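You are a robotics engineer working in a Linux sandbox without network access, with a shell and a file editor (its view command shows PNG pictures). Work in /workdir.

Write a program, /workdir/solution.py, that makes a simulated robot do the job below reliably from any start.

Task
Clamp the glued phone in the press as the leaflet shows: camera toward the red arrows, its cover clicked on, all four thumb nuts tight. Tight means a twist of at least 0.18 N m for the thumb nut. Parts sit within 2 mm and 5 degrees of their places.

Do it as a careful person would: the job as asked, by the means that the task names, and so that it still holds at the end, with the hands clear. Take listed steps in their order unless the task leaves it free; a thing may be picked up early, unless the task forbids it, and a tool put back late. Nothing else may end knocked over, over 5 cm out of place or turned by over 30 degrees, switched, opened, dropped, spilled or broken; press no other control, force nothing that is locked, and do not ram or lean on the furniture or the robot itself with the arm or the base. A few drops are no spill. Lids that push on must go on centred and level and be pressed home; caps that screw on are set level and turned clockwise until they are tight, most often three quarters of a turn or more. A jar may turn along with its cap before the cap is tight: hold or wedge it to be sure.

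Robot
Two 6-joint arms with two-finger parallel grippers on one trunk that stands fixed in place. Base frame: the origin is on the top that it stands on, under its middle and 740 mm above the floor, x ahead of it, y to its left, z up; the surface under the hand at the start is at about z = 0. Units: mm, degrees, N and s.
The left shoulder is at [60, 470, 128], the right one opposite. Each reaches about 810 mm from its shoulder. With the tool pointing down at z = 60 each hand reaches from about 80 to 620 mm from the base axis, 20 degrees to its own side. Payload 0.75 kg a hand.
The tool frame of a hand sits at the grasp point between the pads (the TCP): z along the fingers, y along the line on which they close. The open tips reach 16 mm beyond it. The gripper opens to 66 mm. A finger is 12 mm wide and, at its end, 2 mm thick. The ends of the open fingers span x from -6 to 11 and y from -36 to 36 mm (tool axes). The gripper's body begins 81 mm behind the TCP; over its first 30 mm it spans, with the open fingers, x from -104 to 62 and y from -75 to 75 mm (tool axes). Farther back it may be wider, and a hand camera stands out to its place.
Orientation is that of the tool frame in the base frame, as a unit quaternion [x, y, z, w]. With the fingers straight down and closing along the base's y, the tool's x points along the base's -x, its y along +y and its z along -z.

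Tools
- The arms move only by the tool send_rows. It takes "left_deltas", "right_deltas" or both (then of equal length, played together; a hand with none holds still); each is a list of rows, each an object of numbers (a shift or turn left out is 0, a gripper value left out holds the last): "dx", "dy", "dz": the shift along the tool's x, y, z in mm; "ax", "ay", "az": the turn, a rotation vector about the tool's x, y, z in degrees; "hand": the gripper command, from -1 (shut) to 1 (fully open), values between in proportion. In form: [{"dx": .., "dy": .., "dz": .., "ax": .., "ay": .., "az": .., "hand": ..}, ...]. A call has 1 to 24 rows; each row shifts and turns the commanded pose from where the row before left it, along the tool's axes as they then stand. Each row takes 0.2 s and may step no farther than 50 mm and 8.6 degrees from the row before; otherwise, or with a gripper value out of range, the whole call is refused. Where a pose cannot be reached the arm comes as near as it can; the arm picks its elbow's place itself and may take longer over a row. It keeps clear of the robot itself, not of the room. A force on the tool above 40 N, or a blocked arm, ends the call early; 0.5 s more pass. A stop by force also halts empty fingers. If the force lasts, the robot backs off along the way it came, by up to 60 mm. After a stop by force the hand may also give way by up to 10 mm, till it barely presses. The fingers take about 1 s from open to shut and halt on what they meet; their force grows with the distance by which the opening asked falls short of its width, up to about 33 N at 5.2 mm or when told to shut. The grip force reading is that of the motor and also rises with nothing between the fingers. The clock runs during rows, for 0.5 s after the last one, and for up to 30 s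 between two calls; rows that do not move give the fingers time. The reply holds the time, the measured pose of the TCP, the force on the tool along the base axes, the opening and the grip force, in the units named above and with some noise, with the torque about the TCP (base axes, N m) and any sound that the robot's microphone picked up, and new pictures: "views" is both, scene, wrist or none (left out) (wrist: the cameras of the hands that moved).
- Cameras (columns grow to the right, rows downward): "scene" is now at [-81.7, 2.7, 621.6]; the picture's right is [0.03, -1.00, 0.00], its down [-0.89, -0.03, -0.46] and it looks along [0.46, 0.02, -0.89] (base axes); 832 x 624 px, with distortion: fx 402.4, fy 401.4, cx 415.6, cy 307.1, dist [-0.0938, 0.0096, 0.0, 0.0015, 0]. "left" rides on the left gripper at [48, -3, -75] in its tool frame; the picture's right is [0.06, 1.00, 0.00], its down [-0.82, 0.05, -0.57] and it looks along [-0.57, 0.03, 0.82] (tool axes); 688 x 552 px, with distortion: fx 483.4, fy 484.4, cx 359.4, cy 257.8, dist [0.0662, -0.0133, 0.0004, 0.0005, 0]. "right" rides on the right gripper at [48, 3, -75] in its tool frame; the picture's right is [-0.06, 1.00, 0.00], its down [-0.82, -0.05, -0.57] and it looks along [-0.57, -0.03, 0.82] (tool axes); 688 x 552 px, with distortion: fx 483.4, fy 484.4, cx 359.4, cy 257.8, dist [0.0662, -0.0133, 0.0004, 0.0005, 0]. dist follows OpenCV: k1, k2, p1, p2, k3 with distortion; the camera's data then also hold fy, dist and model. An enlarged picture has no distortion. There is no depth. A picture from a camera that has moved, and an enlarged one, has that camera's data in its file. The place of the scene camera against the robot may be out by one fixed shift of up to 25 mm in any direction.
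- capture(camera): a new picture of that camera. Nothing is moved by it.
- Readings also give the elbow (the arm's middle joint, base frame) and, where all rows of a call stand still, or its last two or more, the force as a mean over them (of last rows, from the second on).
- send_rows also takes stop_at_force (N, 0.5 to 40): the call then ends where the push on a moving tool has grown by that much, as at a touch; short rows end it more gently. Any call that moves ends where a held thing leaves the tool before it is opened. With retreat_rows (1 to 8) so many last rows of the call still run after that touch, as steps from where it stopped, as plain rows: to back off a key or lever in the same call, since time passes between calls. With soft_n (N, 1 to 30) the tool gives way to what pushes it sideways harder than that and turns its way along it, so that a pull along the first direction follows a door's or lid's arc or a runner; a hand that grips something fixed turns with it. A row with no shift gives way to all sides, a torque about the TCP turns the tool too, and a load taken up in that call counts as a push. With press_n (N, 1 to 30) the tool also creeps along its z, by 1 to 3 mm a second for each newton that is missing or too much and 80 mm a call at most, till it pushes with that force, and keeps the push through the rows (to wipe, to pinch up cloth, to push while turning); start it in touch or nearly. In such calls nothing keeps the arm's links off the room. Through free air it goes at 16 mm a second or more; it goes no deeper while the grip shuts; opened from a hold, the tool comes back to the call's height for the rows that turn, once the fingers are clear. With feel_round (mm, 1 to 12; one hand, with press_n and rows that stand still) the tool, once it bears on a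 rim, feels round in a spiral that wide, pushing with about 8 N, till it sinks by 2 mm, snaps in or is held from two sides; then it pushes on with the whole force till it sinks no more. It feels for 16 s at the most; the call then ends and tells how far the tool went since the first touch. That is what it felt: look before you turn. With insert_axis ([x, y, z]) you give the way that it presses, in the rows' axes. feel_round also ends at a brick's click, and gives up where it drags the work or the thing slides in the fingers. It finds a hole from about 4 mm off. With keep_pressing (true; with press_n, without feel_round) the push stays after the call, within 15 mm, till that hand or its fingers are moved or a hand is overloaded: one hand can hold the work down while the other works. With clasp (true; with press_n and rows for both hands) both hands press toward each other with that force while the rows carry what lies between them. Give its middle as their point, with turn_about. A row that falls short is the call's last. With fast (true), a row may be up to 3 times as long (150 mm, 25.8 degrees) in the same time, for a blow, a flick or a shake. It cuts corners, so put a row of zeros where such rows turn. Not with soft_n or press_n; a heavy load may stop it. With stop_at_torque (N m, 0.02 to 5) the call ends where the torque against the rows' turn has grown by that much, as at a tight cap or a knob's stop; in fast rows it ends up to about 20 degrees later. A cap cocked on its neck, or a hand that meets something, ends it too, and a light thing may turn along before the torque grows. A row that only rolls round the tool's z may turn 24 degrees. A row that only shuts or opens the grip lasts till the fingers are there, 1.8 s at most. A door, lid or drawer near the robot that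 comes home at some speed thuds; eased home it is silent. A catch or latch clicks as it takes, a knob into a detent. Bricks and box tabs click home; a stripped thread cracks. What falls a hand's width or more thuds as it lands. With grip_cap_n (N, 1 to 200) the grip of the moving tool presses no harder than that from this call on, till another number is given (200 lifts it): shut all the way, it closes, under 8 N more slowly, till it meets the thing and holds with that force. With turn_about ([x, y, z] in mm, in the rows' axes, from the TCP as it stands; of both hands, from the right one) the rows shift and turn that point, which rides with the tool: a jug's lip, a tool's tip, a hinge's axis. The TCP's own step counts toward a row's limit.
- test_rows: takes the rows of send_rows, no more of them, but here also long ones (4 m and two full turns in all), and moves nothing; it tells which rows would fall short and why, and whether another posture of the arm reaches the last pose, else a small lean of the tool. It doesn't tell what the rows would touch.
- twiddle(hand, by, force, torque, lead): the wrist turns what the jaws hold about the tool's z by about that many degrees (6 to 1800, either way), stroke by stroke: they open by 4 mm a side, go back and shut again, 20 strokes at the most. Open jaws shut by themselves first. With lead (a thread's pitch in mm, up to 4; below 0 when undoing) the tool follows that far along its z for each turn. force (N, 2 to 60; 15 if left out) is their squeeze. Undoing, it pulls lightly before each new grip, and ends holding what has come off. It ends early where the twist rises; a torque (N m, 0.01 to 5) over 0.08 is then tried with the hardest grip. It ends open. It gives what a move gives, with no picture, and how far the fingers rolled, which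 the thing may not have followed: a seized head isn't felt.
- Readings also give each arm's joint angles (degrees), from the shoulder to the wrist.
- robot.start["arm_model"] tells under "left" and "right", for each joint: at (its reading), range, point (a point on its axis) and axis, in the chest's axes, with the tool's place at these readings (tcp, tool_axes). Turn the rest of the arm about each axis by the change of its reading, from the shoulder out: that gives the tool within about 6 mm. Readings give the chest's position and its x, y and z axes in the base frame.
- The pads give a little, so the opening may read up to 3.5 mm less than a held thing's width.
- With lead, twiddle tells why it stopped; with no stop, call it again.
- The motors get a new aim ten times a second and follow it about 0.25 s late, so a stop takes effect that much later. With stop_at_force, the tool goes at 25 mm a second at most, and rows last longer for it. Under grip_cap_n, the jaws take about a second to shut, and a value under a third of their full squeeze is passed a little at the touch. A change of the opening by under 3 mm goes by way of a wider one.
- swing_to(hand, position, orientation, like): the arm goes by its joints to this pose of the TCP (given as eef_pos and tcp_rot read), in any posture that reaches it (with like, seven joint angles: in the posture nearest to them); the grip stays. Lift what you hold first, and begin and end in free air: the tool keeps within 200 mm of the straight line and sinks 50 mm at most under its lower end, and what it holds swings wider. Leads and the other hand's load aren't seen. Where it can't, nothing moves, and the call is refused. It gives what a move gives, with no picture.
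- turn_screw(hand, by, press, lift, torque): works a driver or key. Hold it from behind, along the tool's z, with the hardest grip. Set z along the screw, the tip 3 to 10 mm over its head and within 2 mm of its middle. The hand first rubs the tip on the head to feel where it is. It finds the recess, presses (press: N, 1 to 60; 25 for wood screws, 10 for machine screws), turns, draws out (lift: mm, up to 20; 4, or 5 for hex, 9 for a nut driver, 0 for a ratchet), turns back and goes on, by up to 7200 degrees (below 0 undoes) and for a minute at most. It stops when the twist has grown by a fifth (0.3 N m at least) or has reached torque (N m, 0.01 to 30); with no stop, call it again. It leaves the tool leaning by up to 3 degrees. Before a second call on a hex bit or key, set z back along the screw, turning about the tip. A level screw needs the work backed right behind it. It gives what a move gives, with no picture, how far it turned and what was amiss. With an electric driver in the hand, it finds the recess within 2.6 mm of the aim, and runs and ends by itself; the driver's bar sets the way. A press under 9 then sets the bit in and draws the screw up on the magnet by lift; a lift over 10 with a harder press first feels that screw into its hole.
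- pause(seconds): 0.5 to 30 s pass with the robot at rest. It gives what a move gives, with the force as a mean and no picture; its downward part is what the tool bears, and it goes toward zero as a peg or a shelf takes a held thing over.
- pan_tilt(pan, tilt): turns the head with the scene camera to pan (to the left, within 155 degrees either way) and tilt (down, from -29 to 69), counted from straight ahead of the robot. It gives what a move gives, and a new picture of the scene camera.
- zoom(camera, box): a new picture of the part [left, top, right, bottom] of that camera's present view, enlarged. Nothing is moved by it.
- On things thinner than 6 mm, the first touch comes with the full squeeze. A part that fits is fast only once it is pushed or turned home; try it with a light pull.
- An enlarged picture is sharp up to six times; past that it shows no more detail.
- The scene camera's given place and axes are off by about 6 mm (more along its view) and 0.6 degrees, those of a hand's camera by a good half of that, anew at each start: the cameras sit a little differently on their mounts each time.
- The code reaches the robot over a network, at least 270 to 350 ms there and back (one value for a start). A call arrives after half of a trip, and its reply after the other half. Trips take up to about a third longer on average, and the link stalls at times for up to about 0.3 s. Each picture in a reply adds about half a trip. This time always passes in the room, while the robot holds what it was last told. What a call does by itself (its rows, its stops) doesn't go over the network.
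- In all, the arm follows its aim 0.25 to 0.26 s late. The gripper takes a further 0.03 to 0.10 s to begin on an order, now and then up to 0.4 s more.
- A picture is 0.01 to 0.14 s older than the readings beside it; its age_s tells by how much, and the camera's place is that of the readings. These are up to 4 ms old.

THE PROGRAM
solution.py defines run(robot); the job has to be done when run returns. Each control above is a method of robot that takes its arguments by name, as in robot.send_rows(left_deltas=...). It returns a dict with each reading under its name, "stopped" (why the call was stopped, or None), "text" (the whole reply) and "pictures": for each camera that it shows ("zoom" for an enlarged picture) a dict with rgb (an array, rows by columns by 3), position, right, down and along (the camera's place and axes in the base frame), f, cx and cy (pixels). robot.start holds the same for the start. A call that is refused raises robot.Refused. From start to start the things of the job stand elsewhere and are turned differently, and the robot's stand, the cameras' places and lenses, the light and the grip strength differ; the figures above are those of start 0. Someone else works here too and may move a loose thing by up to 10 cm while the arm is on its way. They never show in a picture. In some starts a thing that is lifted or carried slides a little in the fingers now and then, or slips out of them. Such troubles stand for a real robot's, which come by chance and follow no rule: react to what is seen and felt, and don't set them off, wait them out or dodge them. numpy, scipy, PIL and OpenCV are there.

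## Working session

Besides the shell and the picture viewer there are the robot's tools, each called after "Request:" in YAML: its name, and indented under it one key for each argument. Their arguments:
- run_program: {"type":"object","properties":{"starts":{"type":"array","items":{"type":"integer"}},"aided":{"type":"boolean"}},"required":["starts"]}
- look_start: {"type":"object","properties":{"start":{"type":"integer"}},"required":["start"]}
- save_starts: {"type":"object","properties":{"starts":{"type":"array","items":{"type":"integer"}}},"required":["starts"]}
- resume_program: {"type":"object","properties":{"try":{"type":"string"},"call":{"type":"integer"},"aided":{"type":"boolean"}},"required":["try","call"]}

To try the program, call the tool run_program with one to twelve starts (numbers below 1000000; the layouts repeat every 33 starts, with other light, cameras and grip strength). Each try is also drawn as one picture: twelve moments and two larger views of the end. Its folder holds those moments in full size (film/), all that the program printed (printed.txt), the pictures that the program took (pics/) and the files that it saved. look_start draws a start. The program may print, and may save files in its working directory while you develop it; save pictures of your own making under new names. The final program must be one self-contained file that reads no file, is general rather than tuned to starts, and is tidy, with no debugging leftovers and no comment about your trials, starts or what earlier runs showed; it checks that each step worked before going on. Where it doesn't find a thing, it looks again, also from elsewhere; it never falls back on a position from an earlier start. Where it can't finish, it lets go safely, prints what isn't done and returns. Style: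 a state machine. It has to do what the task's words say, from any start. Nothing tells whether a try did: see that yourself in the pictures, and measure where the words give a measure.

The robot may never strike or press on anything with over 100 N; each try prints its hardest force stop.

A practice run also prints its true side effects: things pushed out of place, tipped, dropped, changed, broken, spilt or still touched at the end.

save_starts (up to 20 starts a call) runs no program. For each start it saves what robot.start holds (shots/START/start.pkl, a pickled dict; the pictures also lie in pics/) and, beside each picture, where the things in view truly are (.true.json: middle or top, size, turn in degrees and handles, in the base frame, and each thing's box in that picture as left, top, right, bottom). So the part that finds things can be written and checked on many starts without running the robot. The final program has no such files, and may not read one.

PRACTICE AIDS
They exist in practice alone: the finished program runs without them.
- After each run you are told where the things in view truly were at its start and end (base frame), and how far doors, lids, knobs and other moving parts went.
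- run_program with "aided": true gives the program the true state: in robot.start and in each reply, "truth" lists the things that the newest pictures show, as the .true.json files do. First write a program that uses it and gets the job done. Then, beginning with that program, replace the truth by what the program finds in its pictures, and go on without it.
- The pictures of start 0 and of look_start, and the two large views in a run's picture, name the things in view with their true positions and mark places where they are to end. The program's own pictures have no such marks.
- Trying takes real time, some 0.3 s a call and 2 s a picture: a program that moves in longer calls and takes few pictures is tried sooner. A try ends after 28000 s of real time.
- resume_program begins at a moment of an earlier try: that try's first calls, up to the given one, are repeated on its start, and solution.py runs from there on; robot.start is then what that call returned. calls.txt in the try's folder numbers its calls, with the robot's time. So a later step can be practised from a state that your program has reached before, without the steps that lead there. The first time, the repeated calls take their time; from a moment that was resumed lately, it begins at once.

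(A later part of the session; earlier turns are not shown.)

```bash
cd /workdir && cat dev/src/55_bench.py dev/src/60_plan.py
```

```text
# ---------------------------------------------------------------------------
# The bench: what lies where, as the scene camera sees it
# ---------------------------------------------------------------------------

CELL = 2.0
MAP_CORNER = np.array([-120.0, -620.0])
MAP_CELLS = (390, 620)
MAP_POINTS = np.moveaxis(np.indices(MAP_CELLS), 0, -1) * CELL + MAP_CORNER
SURVEY_HEIGHT = 10.0
CLUTTER_HEIGHT = 28.0


def cells_of(points):
    cells = np.round((np.asarray(points)[..., :2] - MAP_CORNER) / CELL).astype(int)
    cells = np.clip(cells, 0, np.array(MAP_CELLS) - 1)
    return cells[..., 0], cells[..., 1]


def widened(image, by):
    size = 2 * int(round(by / CELL)) + 1
    return cv2.dilate(image, cv2.getStructuringElement(cv2.MORPH_ELLIPSE, (size, size)))


def footprint(points, margin=0):
    """The cells of the map that lie under these points' hull."""
    mask = np.zeros(MAP_CELLS, np.uint8)
    corners = np.round((np.asarray(points)[:, 1::-1] - MAP_CORNER[::-1]) / CELL * 16).astype(np.int32)
    cv2.fillConvexPoly(mask, cv2.convexHull(corners), 1, shift=4)
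    return widened(mask, margin) > 0


def top_view(view, height):
    """The picture as a map of the level at this height."""
    return view.sample(view.pixels(np.dstack([MAP_POINTS, np.full(MAP_CELLS, float(height))])))


def stencil(outline, yaw, radius, hole=None):
    """A filter that gives a map's mean within this outline, less its hole, turned by yaw."""
    half, fine = int(radius / CELL) + 1, 4
    image = np.zeros(((2 * half + 1) * fine,) * 2, np.float32)
    for points, value in [(part, 1) for part in outline] + ([] if hole is None else [(hole, 0)]):
        cells = (carry(turn(z=yaw), points)[:, 1::-1] / CELL + half + 0.5) * fine - 0.5
        cv2.fillConvexPoly(image, cv2.convexHull(cells.round().astype(np.int32)), value)
    image = cv2.resize(image, (2 * half + 1,) * 2, interpolation=cv2.INTER_AREA)
    return image / image.sum()


def find_press(view):
    """The press's rough pose in a scene picture: a pale plate on a dark mat, its red marks ahead."""
    top = top_view(view, PLATE_TOP)
    pale = np.log(top.min(-1) + 20)
    pale = np.minimum(pale, np.percentile(pale, 90))
    red = np.clip(top @ RED / (top.max(-1) + 20), 0, 0.4).astype(np.float32)
    plate, marks = PRESS[0].points, [body.points for body in PRESS if body.tint is RED]
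    best, pose = -np.inf, None
    for yaw in range(0, 360, 10):
        inner, outer = stencil([plate], yaw, 124), stencil([box(-93, 93, -79, 79, 0, 0)], yaw, 124, plate)
        score = cv2.filter2D(pale, -1, inner - outer) + 2 * cv2.filter2D(red, -1, stencil(marks, yaw, 124) - inner)
        if score.max() > best:
            best = score.max()
            pose = shift(*MAP_POINTS[np.unravel_index(np.argmax(score), MAP_CELLS)], PLATE_TOP) @ turn(z=yaw)
    return pose


def levelled(pose):
    return shift(*pose[:3, 3]) @ turn(z=heading(pose))


def attitudes(kind, yaw, uneven):
    """The ways in which a part may lie, the likeliest first: how it is turned and how high it is raised."""
    ways = [(turn(z=yaw), raised) for raised in sorted({kind.riser, 0}, reverse=True)]
    if kind.round:
        for slope, count in [(22, 6), (45, 6)] * uneven + [(90, 9)]:
            ways += [(turn(z=bearing) @ turn(y=slope), 0)
                     for bearing in np.arange(count) * (180 if slope == 90 else 360) / count]
    elif uneven:
        ways += [(turn(z=yaw) @ turn(x, y), 0) for x, y in ((10, 0), (-10, 0), (0, 5), (0, -5))]
    return ways


class Bench:
    """The press with what is seated in it, the loose parts, and the heights of all that a hand could meet."""

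    def __init__(self, rig, press):
        self.rig, self.press = rig, press
        self.seated, self.risers = {}, []
        view = rig.look()
        plate = view.sample(view.pixels(carry(press, circle(30, 0)))[None])[0]
        self.white = np.median(plate, 0) / np.median(plate, 0).mean()
        self.mat = fit(view, MAT, press @ shift(24, 0, MAT_TOP - PLATE_TOP), [20, 20, 0, 0, 0, 2], search=40, slack=5)[0]
        self.survey(view)

    def colours(self, rgb):
        return np.moveaxis(cv2.cvtColor((rgb / self.white).astype(np.float32), cv2.COLOR_RGB2HSV), -1, 0)

    def like(self, kind, hsv):
        hue, play, least, most = kind.colour
        alike = (np.abs(wrapped(hsv[0] - hue)) <= play) & (hsv[1] >= least) & (hsv[1] <= most)
        return alike & (hsv[2] > (0.85 if play == 180 else 0.3) * self.table_brightness)

    def shadow(self, points, margin):
        """The cells that these points' hull covers in the survey."""
        eye = self.rig.scene.pose[:3, 3]
        return footprint(eye + (points - eye) * ((SURVEY_HEIGHT - eye[2]) / (points[:, 2:] - eye[2])), margin)

    def contents(self, press=None):
        """The seated parts, as (shape, pose)."""
        return [(seat.kind.shape, (self.press if press is None else press) @ pose) for seat, pose in self.seated.items()]

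    def blockers(self, pose):
        """What could hide a loose part at this pose."""
        return [(PRESS, self.press)] + self.contents() if np.linalg.norm((pose - self.press)[:2, 3]) < 200 else []

    def survey(self, view):
        self.hsv = hue, saturation, value = self.colours(cv2.GaussianBlur(top_view(view, SURVEY_HEIGHT), (0, 0), 0.6))
        table = (np.abs(hue - 156) < 14) & (saturation > 0.22) & (saturation < 0.56)
        self.table_brightness = np.median(value[table])
        on_mat = footprint(carry(self.mat, MAT[0].points))
        mat = widened(on_mat.astype(np.uint8), 8) & (saturation < 0.42) & (value < 0.9 * self.table_brightness)
        self.clutter = cv2.morphologyEx((~table & (mat == 0)).astype(np.uint8), cv2.MORPH_OPEN, np.ones((3, 3))) > 0
        self.plain = ~self.clutter

        self.ground = np.where(on_mat, MAT_TOP, 0).astype(np.float32)
        small = [carry(self.mat, peg) for peg in PEGS]
        for shape, pose in [(PRESS, self.press)] + self.contents():
            for body in shape:
                points = carry(pose, body.points)
                self.clutter &= ~self.shadow(points, 6)
                if body.planes is not None and (body is PRESS[0] or shape is not PRESS):
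                    self.ground = np.maximum(self.ground, footprint(points) * np.float32(points[:, 2].max()))
                elif body.planes is not None:
                    small.append(points)
        self.fixed = self.ground
        small += self.risers
        for points in small:
            self.fixed = np.maximum(self.fixed, footprint(points, 2) * np.float32(points[:, 2].max()))
        self.tall = self.furniture()
        self.clutter &= self.tall == 0

    def furniture(self):
        """The heights of the robot's post and feet and of the leaflet."""
        posts = [((0, 0), 55, 45), ((0, 0), 36, 700)]
        posts += [(arm.shoulder[:2], radius, height) for arm in self.rig.arms for radius, height in ((112, 22), (72, 170))]
        tall = np.max([(np.linalg.norm(MAP_POINTS - middle, axis=-1) < radius) * height
                       for middle, radius, height in posts], 0).astype(np.float32)
        beyond = carry(inverse(self.mat), np.dstack([MAP_POINTS, np.zeros(MAP_CELLS)]))[..., 0] > 150
        paper = cv2.morphologyEx((self.like(COVER, self.hsv) & beyond).astype(np.uint8), cv2.MORPH_OPEN, np.ones((3, 3)))
        blobs = [cv2.convexHull(blob) for blob in cv2.findContours(paper, cv2.RETR_EXTERNAL, cv2.CHAIN_APPROX_NONE)[0]]
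        blobs = [cv2.approxPolyDP(blob, 3, True)[:, 0] for blob in blobs if cv2.contourArea(blob) * CELL ** 2 > 20000]
        for blob in blobs:
            corners = blob[:, ::-1] * CELL + MAP_CORNER
            sides = [side for side in zip(corners, np.roll(corners, 1, 0)) if np.linalg.norm(side[0] - side[1]) > 150]
            if sides:
                ends = sorted(min(sides, key=lambda side: side[0][0] + side[1][0]), key=lambda end: end[1])
                along = (ends[1] - ends[0]) / np.linalg.norm(ends[1] - ends[0])
                behind, aside = np.moveaxis((MAP_POINTS - ends[0]) @ [[along[1], along[0]], [-along[0], along[1]]], -1, 0)
                under = (behind > -2) & (aside > -8) & (aside < np.linalg.norm(ends[1] - ends[0]) + 4)
                tall = np.maximum(tall, under * (5 + np.maximum(behind, 0) / np.tan(np.radians(LEAFLET_LEAN))))
        return tall.astype(np.float32)

    def obstacles(self, without=None):
        """The heights of all low things, but for the one whose corners are given."""
        clutter = self.clutter if without is None else self.clutter & ~self.shadow(without, 6)
        return np.maximum(np.maximum(self.fixed, self.tall), clutter * (self.ground + CLUTTER_HEIGHT))

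    def candidates(self, kind):
        """Rough poses of what looks like a loose part of this kind, the likeliest first."""
        alike = (self.like(kind, self.hsv) & (self.tall == 0)).astype(np.float32)
        pale = kind.colour[1] == 180
        doubles = [body.points for body in PRESS if pale or (kind is RING and body.tint is RED)]
        doubles += [carry(pose, kind.corners) for seat, pose in self.seated.items() if seat.kind is kind]
        for points in doubles:
            alike[self.shadow(carry(self.press, points), 3)] = 0
        radius = np.hypot(kind.length, kind.width) / 2 + 20

        def grown(by):
            return circle(kind.width / 2 + by, 0) if kind.round else oblong(kind.length + 2 * by, kind.width + 2 * by, 1, 0)

        yaws = [0] if kind.round else range(0, 180, 6)
        scores = []
        for yaw in yaws:
            if kind is PHONE:
                inner, outer = stencil([grown(1)], yaw, radius, grown(-4)), stencil([grown(-7)], yaw, radius)
            else:
                inner, outer = stencil([grown(0)], yaw, radius), stencil([grown(14)], yaw, radius, grown(8))
            scores.append(cv2.filter2D(alike, -1, inner - outer))
        score, found = np.max(scores, 0), []
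        while score.max() > 0.22 and len(found) < 8:
            cell = np.unravel_index(np.argmax(score), MAP_CELLS)
            found.append(shift(*MAP_POINTS[cell], SURVEY_HEIGHT) @ turn(z=yaws[np.argmax([s[cell] for s in scores])]))
            score[footprint(carry(found[-1], grown(0.3 * kind.width + 5)))] = 0
        return found

    def resting(self, kind, pose, raised=0):
        """The pose, slid along the scene camera's line of sight till the part rests on the ground."""
        sight = pose[:3, 3] - self.rig.scene.pose[:3, 3]
        for _ in range(2):
            points = carry(pose, kind.corners)
            floors = self.ground[cells_of(points)]
            lowest = np.argmin(points[:, 2])
            floor = floors[lowest] if 3 < tilt(pose) < 80 else np.percentile(floors, 60)
            pose = shift(*((floor + raised - points[lowest, 2]) * sight / sight[2])) @ pose
        return pose

    def examine(self, kind, rough):
        """The exact pose of a loose part near this rough one, from an enlarged picture; None if it is none."""
        half = np.array([kind.length, kind.width]) / 2 + (22 if kind.round else 12)
        view = self.rig.look(carry(rough, box(-half[0], half[0], -half[1], half[1], -10, 20)))
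        blockers = self.blockers(rough)
        uneven = bool(np.ptp(self.obstacles(carry(rough, kind.corners))[footprint(carry(rough, kind.corners), 6)]) > 1)
        best, best_share = None, 0.58
        for attitude, raised in attitudes(kind, heading(rough), uneven):
            pose = shift(*rough[:3, 3]) @ attitude
            if pose[:3, 2] @ (view.pose[:3, 3] - pose[:3, 3]) < 0:
                pose = pose @ turn(y=180)
            free = 8 if tilt(pose) > 1 or (uneven and not raised) else 0
            turns = [free, free, 8]
            pose, share = fit(view, kind.shape, self.resting(kind, pose, raised), [8, 8, 0, *turns], blockers, 9, 3)
            pose = self.resting(kind, self.right_way_round(view, kind, pose), raised)
            pose, share = fit(view, kind.shape, pose, [2, 2, 0.5, *turns], blockers, slack=1)
            share -= 0.002 * tilt(pose)
            if share > best_share + (0.02 if best is None else 0.06) and self.coloured(view, kind, pose):
                best, best_share = pose, share
            if best_share > 0.8:
                break
        return None if best is None else self.tidied(kind, best)

    def coloured(self, view, kind, pose):
        """Whether the picture shows the part's own colour where it should."""
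        face = kind.corners * ([0.987, 0.973, 0] if kind is PHONE else [0.8, 0.8, 0]) + [0, 0, kind.top]
        spots = face * [0.6, 0.6, 0] if kind.round and tilt(pose) > 60 else face
        return self.like(kind, self.colours(view.sample(view.pixels(carry(pose, spots))[None]))).mean() > 0.4

    @staticmethod
    def right_way_round(view, kind, pose):
        if kind.token is None:
            return pose
        spot, sense = kind.token

        def showing(way):
            return sense * view.sample(view.pixels(carry(way, circle(2.5, 0) + spot))[None]).mean()

        return max(pose, pose @ turn(z=180), key=showing)

    def tidied(self, kind, pose):
        """The pose with its top up, set level if it nearly is; a round part's x runs down its slope."""
        if pose[2, 2] < 0:
            pose = pose @ turn(y=180)
        if tilt(pose) < (2.5 if kind.round else 0.8):
            return levelled(pose)
        if kind.round:
            return shift(*pose[:3, 3]) @ turn(z=np.degrees(np.arctan2(pose[1, 2], pose[0, 2]))) @ turn(y=tilt(pose))
        return pose

    def look_at_press(self):
        """An enlarged picture of the press, by which its pose is kept up to date."""
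        for _ in range(2):
            view = self.rig.look(carry(self.press, box(-82, 82, -68, 68, 0, 60)))
            press, share = best_fit(view, PRESS, self.press, [3, 3, 0, 0, 0, 1], self.contents(), 10)
            if share > 0.55:
                self.press = press
                return view
            self.press = find_press(self.rig.look())
        raise Setback("the press is not to be seen")

    def inspect(self, seat, view, press, blockers=()):
        """Note whether the seat holds its part, from a picture that shows the press at this pose."""
        self.seated.pop(seat, None)
        kind, goal = seat.kind, press @ seat.pose
        blockers = [*blockers, (PRESS, press)] + self.contents(press)
        pose, share = best_fit(view, kind.shape, goal, [2, 2, 0, 0, 0, 2], blockers, 4)
        miss = difference(pose, goal)
        in_place = np.hypot(*miss[:2]) < 1.7 and (kind.round or abs(miss[5]) < 3)
        if share > (0.6 if kind.round else 0.75) and in_place and self.coloured(view, kind, pose):
            self.seated[seat] = inverse(press) @ pose
        return seat in self.seated
# ---------------------------------------------------------------------------
# Planning: which arm takes a part, how, and where it puts it
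# ---------------------------------------------------------------------------

TRAVEL_HEIGHT = 125.0
LOOK_BACK = 45.0
LEANS = (0, 12, -12, 24, -24, 35, -35, 45, -45)


def raised(pose):
    return shift(z=max(0.0, TRAVEL_HEIGHT - pose[2, 3])) @ pose


def open_width(kind):
    return min(kind.width + 11, FULL_OPENING)


def grasp_of(kind, yaw, lean):
    """The tool's pose in a part's frame. A nut is held on the axis that the hand rolls about."""
    height = kind.grip - kind.top + 5 * abs(np.sin(np.radians(lean))) * (kind is not SLEEVE)
    tip = TIP * [kind is not NUT, 1, 1]
    return shift(z=height) @ turn(z=yaw) @ turn(y=lean) @ DOWN @ shift(*-tip)


def steepest_lean(kind):
    """How far the hand may lean while it puts a part into the press."""
    return 0 if kind is NUT else 35 if kind is BAR else 12


class Move:
    """An arm takes a part from `source` to `target` with this grasp; the target is a seat's, or a free spot."""

    def __init__(self, arm, kind, source, grasp, target, cost):
        self.arm, self.kind, self.source, self.grasp, self.target, self.cost = arm, kind, source, grasp, target, cost
        self.seat = None


class Room:
    """How much room the hand has round a part at one pose."""

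    def __init__(self, bench, kind, pose, lying_there):
        self.bench, self.kind, self.pose, self.lying_there = bench, kind, pose, lying_there
        heights = bench.obstacles(carry(pose, kind.corners) if lying_there else None).astype(np.float32)
        self.firm = widened(np.maximum(bench.fixed, bench.tall), 2)
        self.near, self.wide = widened(heights, 2), widened(heights, 8)
        self.fingers = finger_points(open_width(kind))

    def stances(self, arm, lean):
        """The workable grasps with this lean as (cost, yaw, grasp), the best first."""
        kind, found = self.kind, []
        for yaw in range(0, 360, 15 if kind.round else 180):
            grasp = grasp_of(kind, yaw, lean)
            tool = shift(z=0 if self.lying_there else kind.drop) @ self.pose @ grasp
            fingers, hand = carry(tool, self.fingers), carry(tool, HAND)
            short = max(0.0, (self.firm[cells_of(fingers)] - fingers[:, 2]).max() + (-0.8 if kind is COVER else 0.5))
            hand_room = (hand[:, 2] - self.wide[cells_of(hand)]).min()
            if tool[2, 2] > -0.64 or short > 0.6 * (kind.height - kind.grip) or hand_room < 4:
                continue
            toward = tool[:2, 3] - arm.shoulder[:2]
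            roll = wrapped(heading(tool @ DOWN) - np.degrees(np.arctan2(toward[1], toward[0])))
            stretch = np.linalg.norm(carry(raised(tool), [0, 0, -200]) - arm.shoulder)
            cost = short + 0.004 * abs(roll) + 0.02 * tilt(tool) + 0.02 * max(0.0, stretch - 540)
            for heights, weight in ((self.near, 0.3), (self.wide, 0.04)):
                cost += weight * max(0.0, (heights[cells_of(fingers)] - fingers[:, 2] - short).max())
            if not self.lying_there:
                cost += 0.015 * np.clip(carry(inverse(tool), self.bench.press[:3, 3])[0] + 30, 0, 90)
            found.append((cost, yaw, grasp @ shift(z=-short)))
        for cost, yaw, grasp in sorted(found, key=lambda stance: stance[0]):
            tool = self.pose @ grasp
            above = raised(tool @ shift(z=-LOOK_BACK * self.lying_there))
            if all(arm.workable(arm.angles_for(pose)) for pose in (above, raised(tool), tool)):
                yield cost, yaw, grasp


def best_move(arms, start, end, steepest):
    """The cheapest way to take a part from one room to another in one go; None if there is none."""
    best, kind = None, start.kind
    for lean in (lean for lean in LEANS if abs(lean) <= steepest):
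        if best is not None and best.cost < 0.1 * abs(lean):
            break
        for arm in arms:
            count = 2 if kind.token else 1
            places = list(islice(end.stances(arm, lean), count))
            for (cost, yaw, grasp), (more, end_yaw, _) in product(islice(start.stances(arm, lean), count), places):
                cost += more + 0.06 * abs(lean)
                if (yaw == end_yaw or not kind.token) and (best is None or cost < best.cost):
                    best = Move(arm, kind, start.pose, grasp, end.pose @ turn(z=end_yaw - yaw), cost)
    return best


def free_spots(bench, kind, near):
    """Poses at which a part can be put down on clear, level ground, the nearest first."""
    heights = bench.obstacles()
    taken = (heights > bench.ground) | (bench.ground > MAT_TOP) | ~bench.plain
    steps = cv2.morphologyEx(bench.ground, cv2.MORPH_GRADIENT, np.ones((3, 3))) > 0
    room, level = (cv2.distanceTransform((~mask).astype(np.uint8), cv2.DIST_L2, 5) * CELL for mask in (taken, steps))
    spots = []
    for yaw in [0] if kind.round else range(0, 180, 30):
        spine = carry(turn(z=yaw), np.linspace(-1, 1, 7)[:, None] * [(kind.length - kind.width) / 2, 0, 0])[:, :2]
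        middles = MAP_POINTS[::5, ::5].reshape(-1, 2)
        cells = cells_of(middles[:, None] + spine)
        spare = np.minimum(room[cells].min(1) - 16, level[cells].min(1) - 8) - kind.width / 2
        costs = np.linalg.norm(middles - near, axis=1) - 4 * np.minimum(spare, 12)
        spots += [(cost, yaw, middle) for cost, middle in zip(costs[spare > 0], middles[spare > 0])]
    given = []
    for _, yaw, middle in sorted(spots, key=lambda spot: spot[0]):
        if all(yaw != other_yaw or np.linalg.norm(middle - other) > 30 for other_yaw, other in given):
            given.append((yaw, middle))
            yield shift(*middle, bench.ground[cells_of(middle)] + kind.top) @ turn(z=yaw)


def plan(bench, pose, seat):
    """The next move that brings the part at this pose to the seat, or to a spot from which it can get there."""
    kind, arms = seat.kind, bench.rig.arms
    ways_up = [pose, pose @ turn(x=180)] if kind.round and tilt(pose) > 60 else [pose]
    starts = [Room(bench, kind, way, True) for way in ways_up]
    end = Room(bench, kind, bench.press @ seat.pose, False)
    if not kind.round or tilt(pose) < 5:
        move = best_move(arms, starts[0], end, steepest_lean(kind))
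        if move is not None and (move.cost < 7 or not kind.round):
            move.seat = seat
            return move
    between = np.array([170.0, 0.0])
    for spot in islice(free_spots(bench, kind, between), 12):
        if best_move(arms, Room(bench, kind, spot, True), end, steepest_lean(kind)) is not None:
            moves = [best_move(arms, start, Room(bench, kind, spot, False), 45) for start in starts]
            if any(moves):
                return min(filter(None, moves), key=lambda move: move.cost)
    return None
```

```bash
cd /workdir && cat dev/hooks.py dev/wrap.py dev/build.py dev/lg.sh; cat dev/resume.txt 2>/dev/null
```

```text
import io, glob
_G = globals()
class _P(pickle.Pickler):
    def persistent_id(s, o):
        if isinstance(o, Recorder): return 'robot'
        if isinstance(o, type) and _G.get(o.__name__) is o and o.__module__ == Job.__module__: return o.__name__
        if isinstance(o, Kind): return next(k for k, v in _G.items() if v is o)
def _load(path, robot):
    u = pickle.Unpickler(open(path, 'rb')); u.persistent_load = lambda k: robot if k == 'robot' else _G[k]
    return u.load()
def print(*a): log('PRINT', *a); builtins.print(*a)
_NAMES = {'green pad': 'green press pad', 'phone': 'glued phone', 'cover': 'white phone cover', 'orange pad': 'orange press pad', 'bar': 'press bar', 'sleeve': 'stop sleeve', 'ring': 'buffer ring', 'nut': 'thumb nut'}
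def _truth(kind, near):
    T = Dev.truth
    if not T: return ''
    T = T['things'] if isinstance(T, dict) else T
    c = [t for t in T if t['name'] == _NAMES[kind.name]]
    if not c: return ''
    t = min(c, key=lambda t: np.linalg.norm(np.array(t['centre']) - near[:3, 3]))
    return f"TRUE {t['centre']} yaw {t.get('yaw')} tilt {t.get('tilt')}"
def _state(name):
    f = getattr(Job, name)
    def g(s):
        m = s.move
        log('==', name, '' if m is None else f'{m.kind.name} {m.arm.side} from {m.source[:3,3]} t{tilt(m.source):.0f} to {m.target[:3,3]} lean {tilt(m.grasp):.0f} cost {m.cost:.1f} {"seat" if m.seat else "relay"}')
        if Dev.dir:
            os.makedirs('states', exist_ok=True)
            if s.rig.scene is not None: s.rig.scene.blurs = {}
            b = io.BytesIO(); _P(b).dump((s, name, getattr(s.rig.robot, 'start'))); import gzip
            open(f'states/{Dev.n}.pkl', 'wb').write(b.getvalue()) if name in SAVE else None
        return f(s)
    g.__name__ = name; setattr(Job, name, g)
SAVE = ('survey', 'click', 'screw_on', 'lay_cover', 'recover', 'finish', 'insert')
for _n in ('calibrate', 'survey', 'fetch', 'set_down', 'insert', 'lay_cover', 'check', 'click', 'screw_on', 'tighten', 'recover', 'finish', 'give_up'):
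    if hasattr(Job, _n): _state(_n)
def _spy(cls, name, say):
    f = getattr(cls, name)
    def g(s, *a, **k):
        r = f(s, *a, **k); log('  ', name, say(s, r, *a, **k)); return r
    setattr(cls, name, g)
_spy(Arm, 'edge', lambda s, r, goal, point, **k: f'{s.miss(goal, point)} tilt {difference(goal, s.tool)[3:5]} {k}')
_spy(Arm, 'set_opening', lambda s, r, o, **k: f'{o} -> {s.opening}')
_spy(Job, 'look_in_hand', lambda s, r, v: f'{r} {difference(s.held, inverse(s.move.grasp))} w {s.move.arm.opening} est {(s.move.arm.tool @ s.held)[:3,3]} {_truth(s.move.kind, s.move.arm.tool @ s.held)}')
_spy(Job, 'lower', lambda s, r, *a: f'{r} at {(inverse(s.bench.press) @ s.move.arm.tool @ s.held)[:3,3]}')
_spy(Job, 'sight_seat', lambda s, r: f'off {difference(r, s.move.target)} part in seat {difference(s.move.arm.tool @ s.held, r)}')
_spy(Arm, 'settle', lambda s, r, *a, **k: f'{s.miss(*a[:2])}')
_spy(Bench, 'inspect', lambda s, r, x, *a: f'{x.kind.name} {difference(s.seated[x], x.pose)[[0, 1, 5]] if x in s.seated else "NOT SEATED"} {_truth(x.kind, s.press @ x.pose)} press {s.press[:2, 3]} {heading(s.press):.2f}')
_spy(Arm, 'roll_to', lambda s, r, *a, **k: f'{a} twist {r} w {s.opening} lag {(s.angles - s.aims)[5]:.2f} tip {carry(s.tool, [0, 0, 16])}')
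_spy(Job, 'sits', lambda s, r: f'{r}')
_spy(Calibration, 'calibrate', lambda s, r, arm: f'{s.press[:3,3]} {heading(s.press):.2f} n {len(s.sightings)} rms {np.sqrt((M(s)**2).mean(0))}')
_fresh = _run
def _run(robot):
    if robot.start['time_s'] < 0.5: return _fresh(robot)
    run_, n = open('/workdir/dev/resume.txt').read().split()
    job, name, start = _load(f'/workdir/runs/{run_}/states/{n}.pkl', robot)
    robot.start = start; Dev.n = int(n)
    if 'resumed' in _G: return resumed(job, name)
    job.run(getattr(job, name))


# ======== dev only ========
import pickle, os, sys, time, traceback, builtins
np.set_printoptions(precision=2, suppress=True, floatmode='fixed', linewidth=200)
class Dev:
    n = 0; t = 0.0; out = None; rec = None; truth = None; k = 0; dir = '.'
def log(*a):
    builtins.print(f'[{Dev.n} {Dev.t:.0f}s]', *a, file=Dev.out or sys.stdout, flush=True)
class Recorder:
    def __init__(s, robot):
        s._r = robot; s.start = robot.start; s.Refused = robot.Refused
        s._keep('start', {}, robot.start)
    def _keep(s, name, kw, r):
        if Dev.rec is None: return
        q = dict(r) if isinstance(r, dict) else r
        if isinstance(r, dict) and r.get('pictures'):
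            q['pictures'] = {c: {k: v for k, v in p.items() if k != 'rgb'} for c, p in r['pictures'].items()}
        pickle.dump((Dev.n, name, kw, q), Dev.rec); Dev.rec.flush()
    def __getattr__(s, name):
        f = getattr(s._r, name)
        def call(**kw):
            try: r = f(**kw)
            except s.Refused as e:
                log('REFUSED', name, e); s._keep(name, kw, 'refused: ' + str(e)); raise
            Dev.n += 1; Dev.t = r.get('time_s', Dev.t)
            if r.get('truth'): Dev.truth = r['truth']
            if r.get('stopped'): log('STOPPED', name, r['stopped'])
            for line in r.get('text', '').split('\n'):
                if any(w in line for w in ('sound', 'heard', 'click', 'thud', 'crack')): log('SOUND', line)
            s._keep(name, kw, r)
            return r
        return call
def overlay(view, shape, pose, blockers=(), guess=None, label=''):
    im = np.ascontiguousarray(view.rgb[..., ::-1]).astype(np.uint8)
    o = Outline(view, shape, pose, blockers)
    if guess is not None:
        for u in Outline(view, shape, guess, blockers, 12).pixels: cv2.circle(im, tuple(int(x * 16) for x in u), 12, (255, 128, 0), -1, cv2.LINE_AA, 4)
    if len(o.pixels):
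        d, g = o.nearest_edges(view, 3)
        for u, a, b in zip(o.pixels, d, g):
            cv2.circle(im, tuple(int(x * 16) for x in u), 14, (0, 255, 0) if abs(a) < 1.2 and b > 8 else (255, 0, 255), -1, cv2.LINE_AA, 4)
    cv2.putText(im, label, (4, 16 if len(label) > 30 else 40), 0, .55 if len(label) > 30 else 1.4, (0, 255, 255), 1 if len(label) > 30 else 3, cv2.LINE_AA)
    return im
def _shown(f):
    def g(view, shape, guess, spread, blockers=(), *a, **k):
        pose, share = f(view, shape, guess, spread, blockers, *a, **k)
        who = sys._getframe(1).f_code.co_name
        if Dev.dir and who not in ('examine', 'sight', 'best_fit'):
            Dev.k += 1
            os.makedirs(Dev.dir + '/dbg', exist_ok=True)
            cv2.imwrite(f'{Dev.dir}/dbg/{Dev.n:04d}_{Dev.k}_{who}.jpg', overlay(view, shape, pose, blockers, guess, f'{Dev.n} {who} {share:.2f} d={difference(pose, guess)}'), [1, 80])
            log('     fit', who, f'{share:.2f}', difference(pose, guess))
        return pose, share
    return g
fit = _shown(fit); best_fit = _shown(best_fit)
_run = run
def run(robot):
    Dev.out = open('log.txt', 'w'); Dev.rec = open('calls.pkl', 'wb')
    t = time.process_time()
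    try: _run(Recorder(robot))
    except Exception:
        log(traceback.format_exc()); builtins.print(traceback.format_exc()[-600:])
    log('cpu', round(time.process_time() - t))
def M(cal): return np.array([cal.equations(*e)[0] for e in cal.sightings])*cal.SIGHT_SPREAD
#!/usr/bin/env python3
# build.py final | dev | <experiment.py>
import glob,sys,os
what=sys.argv[1]
text='\n\n'.join(open(f).read() for f in sorted(glob.glob('/workdir/dev/src/*.py'))).replace('Rotation\n\n\n#','Rotation\n\n#')
if what not in('final','dev'): text+='\n\n'+open(what).read()
if what!='final':
    text+=open('/workdir/dev/wrap.py').read()
    if os.path.exists('/workdir/dev/hooks.py'): text+=open('/workdir/dev/hooks.py').read()
compile(text,'solution.py','exec')
open('/workdir/solution.py','w').write(text); print(len(text.split('\n')),'lines')
#!/bin/bash
# lg.sh RUN [from-call] [grep -v pattern]
awk -v n=${2:-0} '{split(substr($1,2),a," "); if (a[1]+0>=n || $1 !~ /^\[/) print}' /workdir/runs/$1/log.txt | grep -Ev "${3:-fit (calibrate|aim|__init__)|== survey|== insert|aim \[}" | sed -E 's/ [0-9]+s\]/]/; s/ +/ /g; s/\[ /[/g; s/\{.*wiggle.: ([0-9.]+).*\}/w\1/; s/\{.down.: False\}/lat/; s/\{\}//' | cut -c1-170
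017_start2 383
```

Request:
run_program:
  starts: [0,12,5,10]
  aided: true

```text
start 0: the program ran to its end; ended at 867 s after 426 calls; force stops 0; side effects: none; picture: runs/020_start0/film.png
truly, at the start (base frame, mm): green press pad middle [263.0, 117.0, 17.0], turned -90.0 degrees; glued phone middle [407.0, 117.0, 18.0], turned -90.0 degrees; orange press pad middle [490.0, 254.0, 10.0], turned 84.0 degrees; press bar middle [389.0, -211.0, 11.0], turned -90.0 degrees; press bar middle [445.0, -211.0, 11.0], turned -90.0 degrees; stop sleeve middle [183.0, -212.0, 12.0], turned 98.0 degrees; buffer ring middle [478.0, -296.0, 10.0], turned -71.0 degrees; stop sleeve middle [430.0, -58.0, 18.0], turned 70.0 degrees; buffer ring middle [450.0, -113.0, 10.0], turned -58.0 degrees; stop sleeve middle [61.0, -196.0, 12.0], turned -11.0 degrees; buffer ring middle [335.0, -284.0, 10.0], turned -169.0 degrees; stop sleeve middle [182.0, -137.0, 12.0], turned -5.0 degrees; buffer ring middle [125.0, -138.0, 4.0], turned 147.0 degrees; white phone cover middle [263.0, 220.0, 15.0], turned -90.0 degrees; thumb nut middle [107.0, 5.0, 7.0], turned -178.0 degrees; thumb nut middle [172.0, -7.0, 7.0], turned 22.0 degrees
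truly, at the end (base frame, mm): green press pad middle [320.0, -38.0, 19.0], turned -96.0 degrees; glued phone middle [320.0, -38.0, 26.0], turned -96.0 degrees; orange press pad middle [320.0, -37.0, 35.0], turned 83.0 degrees; press bar middle [354.0, -42.0, 46.0], turned -96.0 degrees; press bar middle [285.0, -35.0, 46.0], turned -97.0 degrees; stop sleeve middle [280.0, -81.0, 28.0], turned 76.0 degrees; buffer ring middle [280.0, -81.0, 55.0], turned -15.0 degrees; stop sleeve middle [291.0, 14.0, 28.0], turned -42.0 degrees; buffer ring middle [291.0, 13.0, 55.0], turned -117.0 degrees; stop sleeve middle [349.0, -89.0, 28.0], turned -29.0 degrees; buffer ring middle [349.0, -89.0, 55.0], turned -134.0 degrees; stop sleeve middle [360.0, 6.0, 28.0], turned -153.0 degrees; buffer ring middle [359.0, 6.0, 55.0], turned 164.0 degrees; white phone cover middle [320.0, -38.0, 30.0], turned -96.0 degrees; thumb nut middle [290.0, 14.0, 66.0], turned 136.0 degrees; thumb nut middle [172.0, -7.0, 7.0], turned 22.0 degrees
Setback in fetch: the ring is no longer where it was seen.
Setback in tighten: the left arm stopped: stopped in row 11 (left hand): the held thing left the tool; the commanded pose is now the measured one.
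Setback in survey: the press is not to be seen.
Setback in survey: the press is not to be seen.
Setback in survey: the press is not to be seen.
Setback in survey: the press is not to be seen.
Setback in survey: the press is not to be seen.
Setback in survey: the press is not to be seen.
Setback in survey: the press is not to be seen.
Not done: nut not in place, nut not in place, nut not in place, nut not in place, nut not tight, nut not tight, nut not tight, nut not tight.

start 12: the program ran to its end; ended at 898 s after 466 calls; force stops 0; side effects: none; picture: runs/020_start12/film.png
truly, at the start (base frame, mm): green press pad middle [263.0, 217.0, 17.0], turned -90.0 degrees; glued phone middle [407.0, 217.0, 18.0], turned -90.0 degrees; orange press pad middle [425.0, 378.0, 11.0], turned -107.0 degrees; press bar middle [389.0, -111.0, 11.0], turned -90.0 degrees; press bar middle [449.0, -157.0, 11.0], turned -106.0 degrees; stop sleeve middle [451.0, -16.0, 18.0], turned -97.0 degrees; buffer ring middle [445.0, 135.0, 10.0], turned 34.0 degrees; stop sleeve middle [260.0, -63.0, 18.0], turned 115.0 degrees; buffer ring middle [83.0, -112.0, 4.0], turned 139.0 degrees; stop sleeve middle [279.0, -148.0, 18.0], turned 169.0 degrees; buffer ring middle [430.0, -61.0, 10.0], turned -78.0 degrees; stop sleeve middle [125.0, 161.0, 12.0], turned 31.0 degrees; buffer ring middle [184.0, -91.0, 8.0], turned -11.0 degrees; white phone cover middle [263.0, 320.0, 15.0], turned -90.0 degrees; thumb nut middle [283.0, -205.0, 13.0], turned 58.0 degrees; thumb nut middle [431.0, 45.0, 13.0], turned 68.0 degrees
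truly, at the end (base frame, mm): green press pad middle [306.0, 83.0, 19.0], turned -93.0 degrees; glued phone middle [307.0, 83.0, 26.0], turned -93.0 degrees; orange press pad middle [306.0, 83.0, 35.0], turned -93.0 degrees; press bar middle [341.0, 82.0, 46.0], turned -93.0 degrees; press bar middle [271.0, 86.0, 46.0], turned -93.0 degrees; stop sleeve middle [344.0, 129.0, 28.0], turned -70.0 degrees; buffer ring middle [274.0, 133.0, 55.0], turned 20.0 degrees; stop sleeve middle [339.0, 33.0, 28.0], turned 116.0 degrees; buffer ring middle [269.0, 38.0, 55.0], turned 106.0 degrees; stop sleeve middle [269.0, 37.0, 28.0], turned 170.0 degrees; buffer ring middle [344.0, 129.0, 55.0], turned -52.0 degrees; stop sleeve middle [274.0, 133.0, 28.0], turned 52.0 degrees; buffer ring middle [339.0, 34.0, 55.0], turned 177.0 degrees; white phone cover middle [307.0, 83.0, 30.0], turned -93.0 degrees; thumb nut middle [283.0, -205.0, 13.0], turned 58.0 degrees; thumb nut middle [448.0, -41.0, 13.0], turned 67.0 degrees
Setback in fetch: the nut is no longer where it was seen.
Setback in insert: the left arm stopped: stopped in row 8 (left hand): the held thing left the tool; the commanded pose is now the measured one.
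Setback in survey: the press is not to be seen.
Setback in survey: the press is not to be seen.
Setback in survey: the press is not to be seen.
Setback in survey: the press is not to be seen.
Setback in survey: the press is not to be seen.
Setback in survey: the press is not to be seen.
Not done: nut not in place, nut not in place, nut not in place, nut not in place, nut not tight, nut not tight, nut not tight, nut not tight.

start 5: the program ran to its end; ended at 1618 s after 820 calls; force stops 0; side effects: none; picture: runs/020_start5/film.png
truly, at the start (base frame, mm): green press pad middle [263.0, 167.0, 17.0], turned -90.0 degrees; glued phone middle [407.0, 167.0, 18.0], turned -90.0 degrees; orange press pad middle [383.0, 290.0, 11.0], turned 2.0 degrees; press bar middle [389.0, -161.0, 11.0], turned -90.0 degrees; press bar middle [445.0, -161.0, 11.0], turned -90.0 degrees; stop sleeve middle [182.0, -99.0, 12.0], turned -135.0 degrees; buffer ring middle [130.0, -155.0, 4.0], turned -36.0 degrees; stop sleeve middle [211.0, -342.0, 12.0], turned -129.0 degrees; buffer ring middle [459.0, 22.0, 10.0], turned -174.0 degrees; stop sleeve middle [172.0, -154.0, 7.0], turned -90.0 degrees; buffer ring middle [86.0, -86.0, 4.0], turned -150.0 degrees; stop sleeve middle [192.0, 8.0, 18.0], turned 176.0 degrees; buffer ring middle [427.0, -43.0, 10.0], turned 16.0 degrees; white phone cover middle [263.0, 270.0, 15.0], turned -90.0 degrees; thumb nut middle [66.0, -203.0, 7.0], turned 58.0 degrees; thumb nut middle [135.0, -57.0, 7.0], turned -28.0 degrees
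truly, at the end (base frame, mm): green press pad middle [308.0, 37.0, 19.0], turned -93.0 degrees; glued phone middle [308.0, 37.0, 26.0], turned -93.0 degrees; orange press pad middle [311.0, 37.0, 35.0], turned 87.0 degrees; press bar middle [343.0, 36.0, 46.0], turned -93.0 degrees; press bar middle [273.0, 39.0, 46.0], turned -93.0 degrees; stop sleeve middle [345.0, 84.0, 28.0], turned -141.0 degrees; buffer ring middle [271.0, -9.0, 55.0], turned -54.0 degrees; stop sleeve middle [271.0, -9.0, 28.0], turned 126.0 degrees; buffer ring middle [276.0, 87.0, 55.0], turned 166.0 degrees; stop sleeve middle [340.0, -12.0, 28.0], turned 49.0 degrees; buffer ring middle [341.0, -12.0, 55.0], turned -160.0 degrees; stop sleeve middle [275.0, 88.0, 28.0], turned -174.0 degrees; buffer ring middle [345.0, 83.0, 55.0], turned 55.0 degrees; white phone cover middle [308.0, 37.0, 30.0], turned -93.0 degrees; thumb nut middle [66.0, -203.0, 7.0], turned 58.0 degrees; thumb nut middle [275.0, 87.0, 72.0], turned -21.0 degrees
Setback in insert: the sleeve does not come to rest over its place.
Setback in insert: the sleeve does not come to rest over its place.
Setback in fetch: the fingers did not close on the bar.
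Setback in insert: the bar does not go into its place.
Setback in insert: the nut is not in the fingers as it should be.
Setback in survey: the press is not to be seen.
Setback in survey: the press is not to be seen.
Setback in survey: the press is not to be seen.
Setback in survey: the press is not to be seen.
Setback in survey: the press is not to be seen.
Setback in survey: the press is not to be seen.
Setback in survey: the press is not to be seen.
Not done: nut not in place, nut not in place, nut not in place, nut not in place, nut not tight, nut not tight, nut not tight, nut not tight.

start 10: the program ran to its end; ended at 301 s after 189 calls; force stops 0; side effects: none; picture: runs/020_start10/film.png
truly, at the start (base frame, mm): green press pad middle [263.0, 167.0, 17.0], turned -90.0 degrees; glued phone middle [407.0, 167.0, 18.0], turned -90.0 degrees; orange press pad middle [428.0, 332.0, 10.0], turned -92.0 degrees; press bar middle [389.0, -161.0, 11.0], turned -90.0 degrees; press bar middle [445.0, -161.0, 11.0], turned -90.0 degrees; stop sleeve middle [352.0, -153.0, 18.0], turned 91.0 degrees; buffer ring middle [257.0, -124.0, 10.0], turned 38.0 degrees; stop sleeve middle [144.0, 159.0, 12.0], turned -8.0 degrees; buffer ring middle [80.0, -2.0, 4.0], turned -145.0 degrees; stop sleeve middle [313.0, -200.0, 18.0], turned 106.0 degrees; buffer ring middle [161.0, 72.0, 4.0], turned 163.0 degrees; stop sleeve middle [172.0, -84.0, 12.0], turned -8.0 degrees; buffer ring middle [446.0, -250.0, 10.0], turned 35.0 degrees; white phone cover middle [263.0, 270.0, 15.0], turned -90.0 degrees; thumb nut middle [402.0, -247.0, 13.0], turned 88.0 degrees; thumb nut middle [188.0, -274.0, 10.0], turned 67.0 degrees
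truly, at the end (base frame, mm): green press pad middle [310.0, 25.0, 19.0], turned -90.0 degrees; glued phone middle [310.0, 25.0, 26.0], turned -90.0 degrees; orange press pad middle [428.0, 332.0, 10.0], turned -91.0 degrees; press bar middle [389.0, -161.0, 11.0], turned -90.0 degrees; press bar middle [445.0, -161.0, 11.0], turned -90.0 degrees; stop sleeve middle [352.0, -153.0, 18.0], turned 91.0 degrees; buffer ring middle [257.0, -124.0, 10.0], turned 38.0 degrees; stop sleeve middle [144.0, 159.0, 12.0], turned -8.0 degrees; buffer ring middle [80.0, -2.0, 4.0], turned -145.0 degrees; stop sleeve middle [313.0, -200.0, 18.0], turned 106.0 degrees; buffer ring middle [161.0, 72.0, 4.0], turned 163.0 degrees; stop sleeve middle [172.0, -84.0, 12.0], turned -8.0 degrees; buffer ring middle [446.0, -250.0, 10.0], turned 35.0 degrees; white phone cover middle [302.0, 39.0, 31.0], turned -89.0 degrees; thumb nut middle [402.0, -247.0, 13.0], turned 88.0 degrees; thumb nut middle [188.0, -274.0, 10.0], turned 66.0 degrees
Setback in insert: the left arm stopped: stopped in row 15 (left hand): the held thing left the tool; the commanded pose is now the measured one.
Setback in survey: no cover that can be taken is to be seen.
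Setback in survey: no cover that can be taken is to be seen.
Setback in survey: no cover that can be taken is to be seen.
Setback in survey: no cover that can be taken is to be seen.
Setback in survey: no cover that can be taken is to be seen.
Setback in survey: no cover that can be taken is to be seen.
Setback in survey: no cover that can be taken is to be seen.
Not done: cover not in place, orange pad not in place, sleeve not in place, sleeve not in place, sleeve not in place, sleeve not in place, bar not in place, bar not in place, ring not in place, ring not in place, ring not in place, ring not in place, nut not in place, nut not in place, nut not in place, nut not in place, cover not clicked on, nut not tight, nut not tight, nut not tight, nut not tight.
```

```bash
cd /workdir && dev/lg.sh 020_start0 370 'fit |== survey' | head -120
```

```text
[370] edge [-0.28 0.64 -0.07 0.05] tilt [0.06 -0.11] {'down': np.True_}
[370] settle [-0.28 0.64 -1.57 0.05]
[371] edge [0.32 0.19 -1.83 0.08] tilt [0.04 -0.14] w0
[371] lower True at [-35.05 47.81 55.31]
[372] roll_to (-160.0,) twist -0.08 w 22.7 lag -0.50 tip [276.80 20.12 60.49]
[373] look_in_hand True [0.52 -0.42 -6.88 0.35 -0.14 0.02] w 22.7 est [276.31 19.48 71.06] TRUE [275.0, 23.0, 72.0] yaw 166.0 tilt 0
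[373] sight_seat off [-0.29 -0.20 0.47 -0.00 0.00 156.96] part in seat [-0.16 0.77 4.80 1.04 -0.25 -0.00]
[373] sits True
[373] == screw_on nut left from [109.43 3.62 6.52] t0 to [276.76 18.91 65.80] lean 0 cost 0.2 seat
[374] roll_to (130.0, 0) twist 0.09 w 23.4 lag 0.39 tip [276.31 19.29 59.32]
[374] == tighten nut left from [109.43 3.62 6.52] t0 to [276.76 18.91 65.80] lean 0 cost 0.2 seat
[375] roll_to (-160.0, 36) twist 0.0 w 36.3 lag -0.46 tip [277.31 18.93 58.81]
[376] roll_to (130.0, 0) twist 0.03 w 24.9 lag 0.10 tip [277.48 19.06 57.64]
[377] roll_to (-160.0, 36) twist -0.04 w 35.7 lag -0.29 tip [277.57 18.83 57.49]
[378] roll_to (130.0, 0) twist 0.09 w 23.5 lag 0.53 tip [277.18 19.09 56.90]
[379] roll_to (-160.0, 36) twist -0.09 w 35.4 lag -0.07 tip [277.18 18.39 56.86]
[380] roll_to (130.0, 0) twist 0.0 w 23.4 lag 0.49 tip [277.53 18.94 56.37]
[381] roll_to (-160.0, 36) twist -0.03 w 36.5 lag -0.15 tip [277.24 19.55 56.07]
[382] roll_to (130.0, 0) twist 0.1 w 25.0 lag 0.52 tip [276.80 19.05 55.53]
[383] roll_to (-160.0, 36) twist -0.03 w 36.1 lag -0.30 tip [276.97 18.98 55.50]
[384] roll_to (130.0, 0) twist 0.06 w 23.4 lag 0.20 tip [277.23 19.07 55.21]
[385] roll_to (-160.0, 36) twist -0.01 w 35.6 lag -0.40 tip [277.28 19.31 55.22]
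[386] roll_to (130.0, 0) twist 0.09 w 23.3 lag 0.50 tip [276.83 19.13 54.78]
[387] roll_to (-160.0, 36) twist 0.02 w 36.6 lag -0.12 tip [277.14 19.39 54.69]
[388] roll_to (130.0, 0) twist 0.21 w 21.2 lag 1.08 tip [286.67 18.98 55.30]
[389] set_opening 0 -> 20.6
[390] roll_to (np.float64(132.5),) twist 0.26 w 20.2 lag 1.31 tip [286.46 18.79 55.26]
[391] roll_to (np.float64(135.0),) twist 0.12 w 19.1 lag 0.81 tip [286.40 18.43 55.40]
[392] roll_to (-160.0, 36) twist -0.07 w 36.3 lag -0.30 tip [277.90 19.23 54.50]
[393] STOPPED send_rows stopped in row 11 (left hand): the held thing left the tool; the commanded pose is now the measured one
[393] PRINT Setback in tighten: the left arm stopped: stopped in row 11 (left hand): the held thing left the tool; the commanded pose is now the measured one.
[393] == recover nut left from [109.43 3.62 6.52] t0 to [276.76 18.91 65.80] lean 0 cost 0.2 seat
[394] set_opening 36 -> 36.2
[402] PRINT Setback in survey: the press is not to be seen.
[402] == recover 
[406] PRINT Setback in survey: the press is not to be seen.
[406] == recover 
[410] PRINT Setback in survey: the press is not to be seen.
[410] == recover 
[414] PRINT Setback in survey: the press is not to be seen.
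[414] == recover 
[418] PRINT Setback in survey: the press is not to be seen.
[418] == recover 
[422] PRINT Setback in survey: the press is not to be seen.
[422] == recover 
[426] PRINT Setback in survey: the press is not to be seen.
[426] == give_up 
[426] == recover 
[426] == finish 
[426] PRINT Not done: nut not in place, nut not in place, nut not in place, nut not in place, nut not tight, nut not tight, nut not tight, nut not tight.
[426] cpu 137
```

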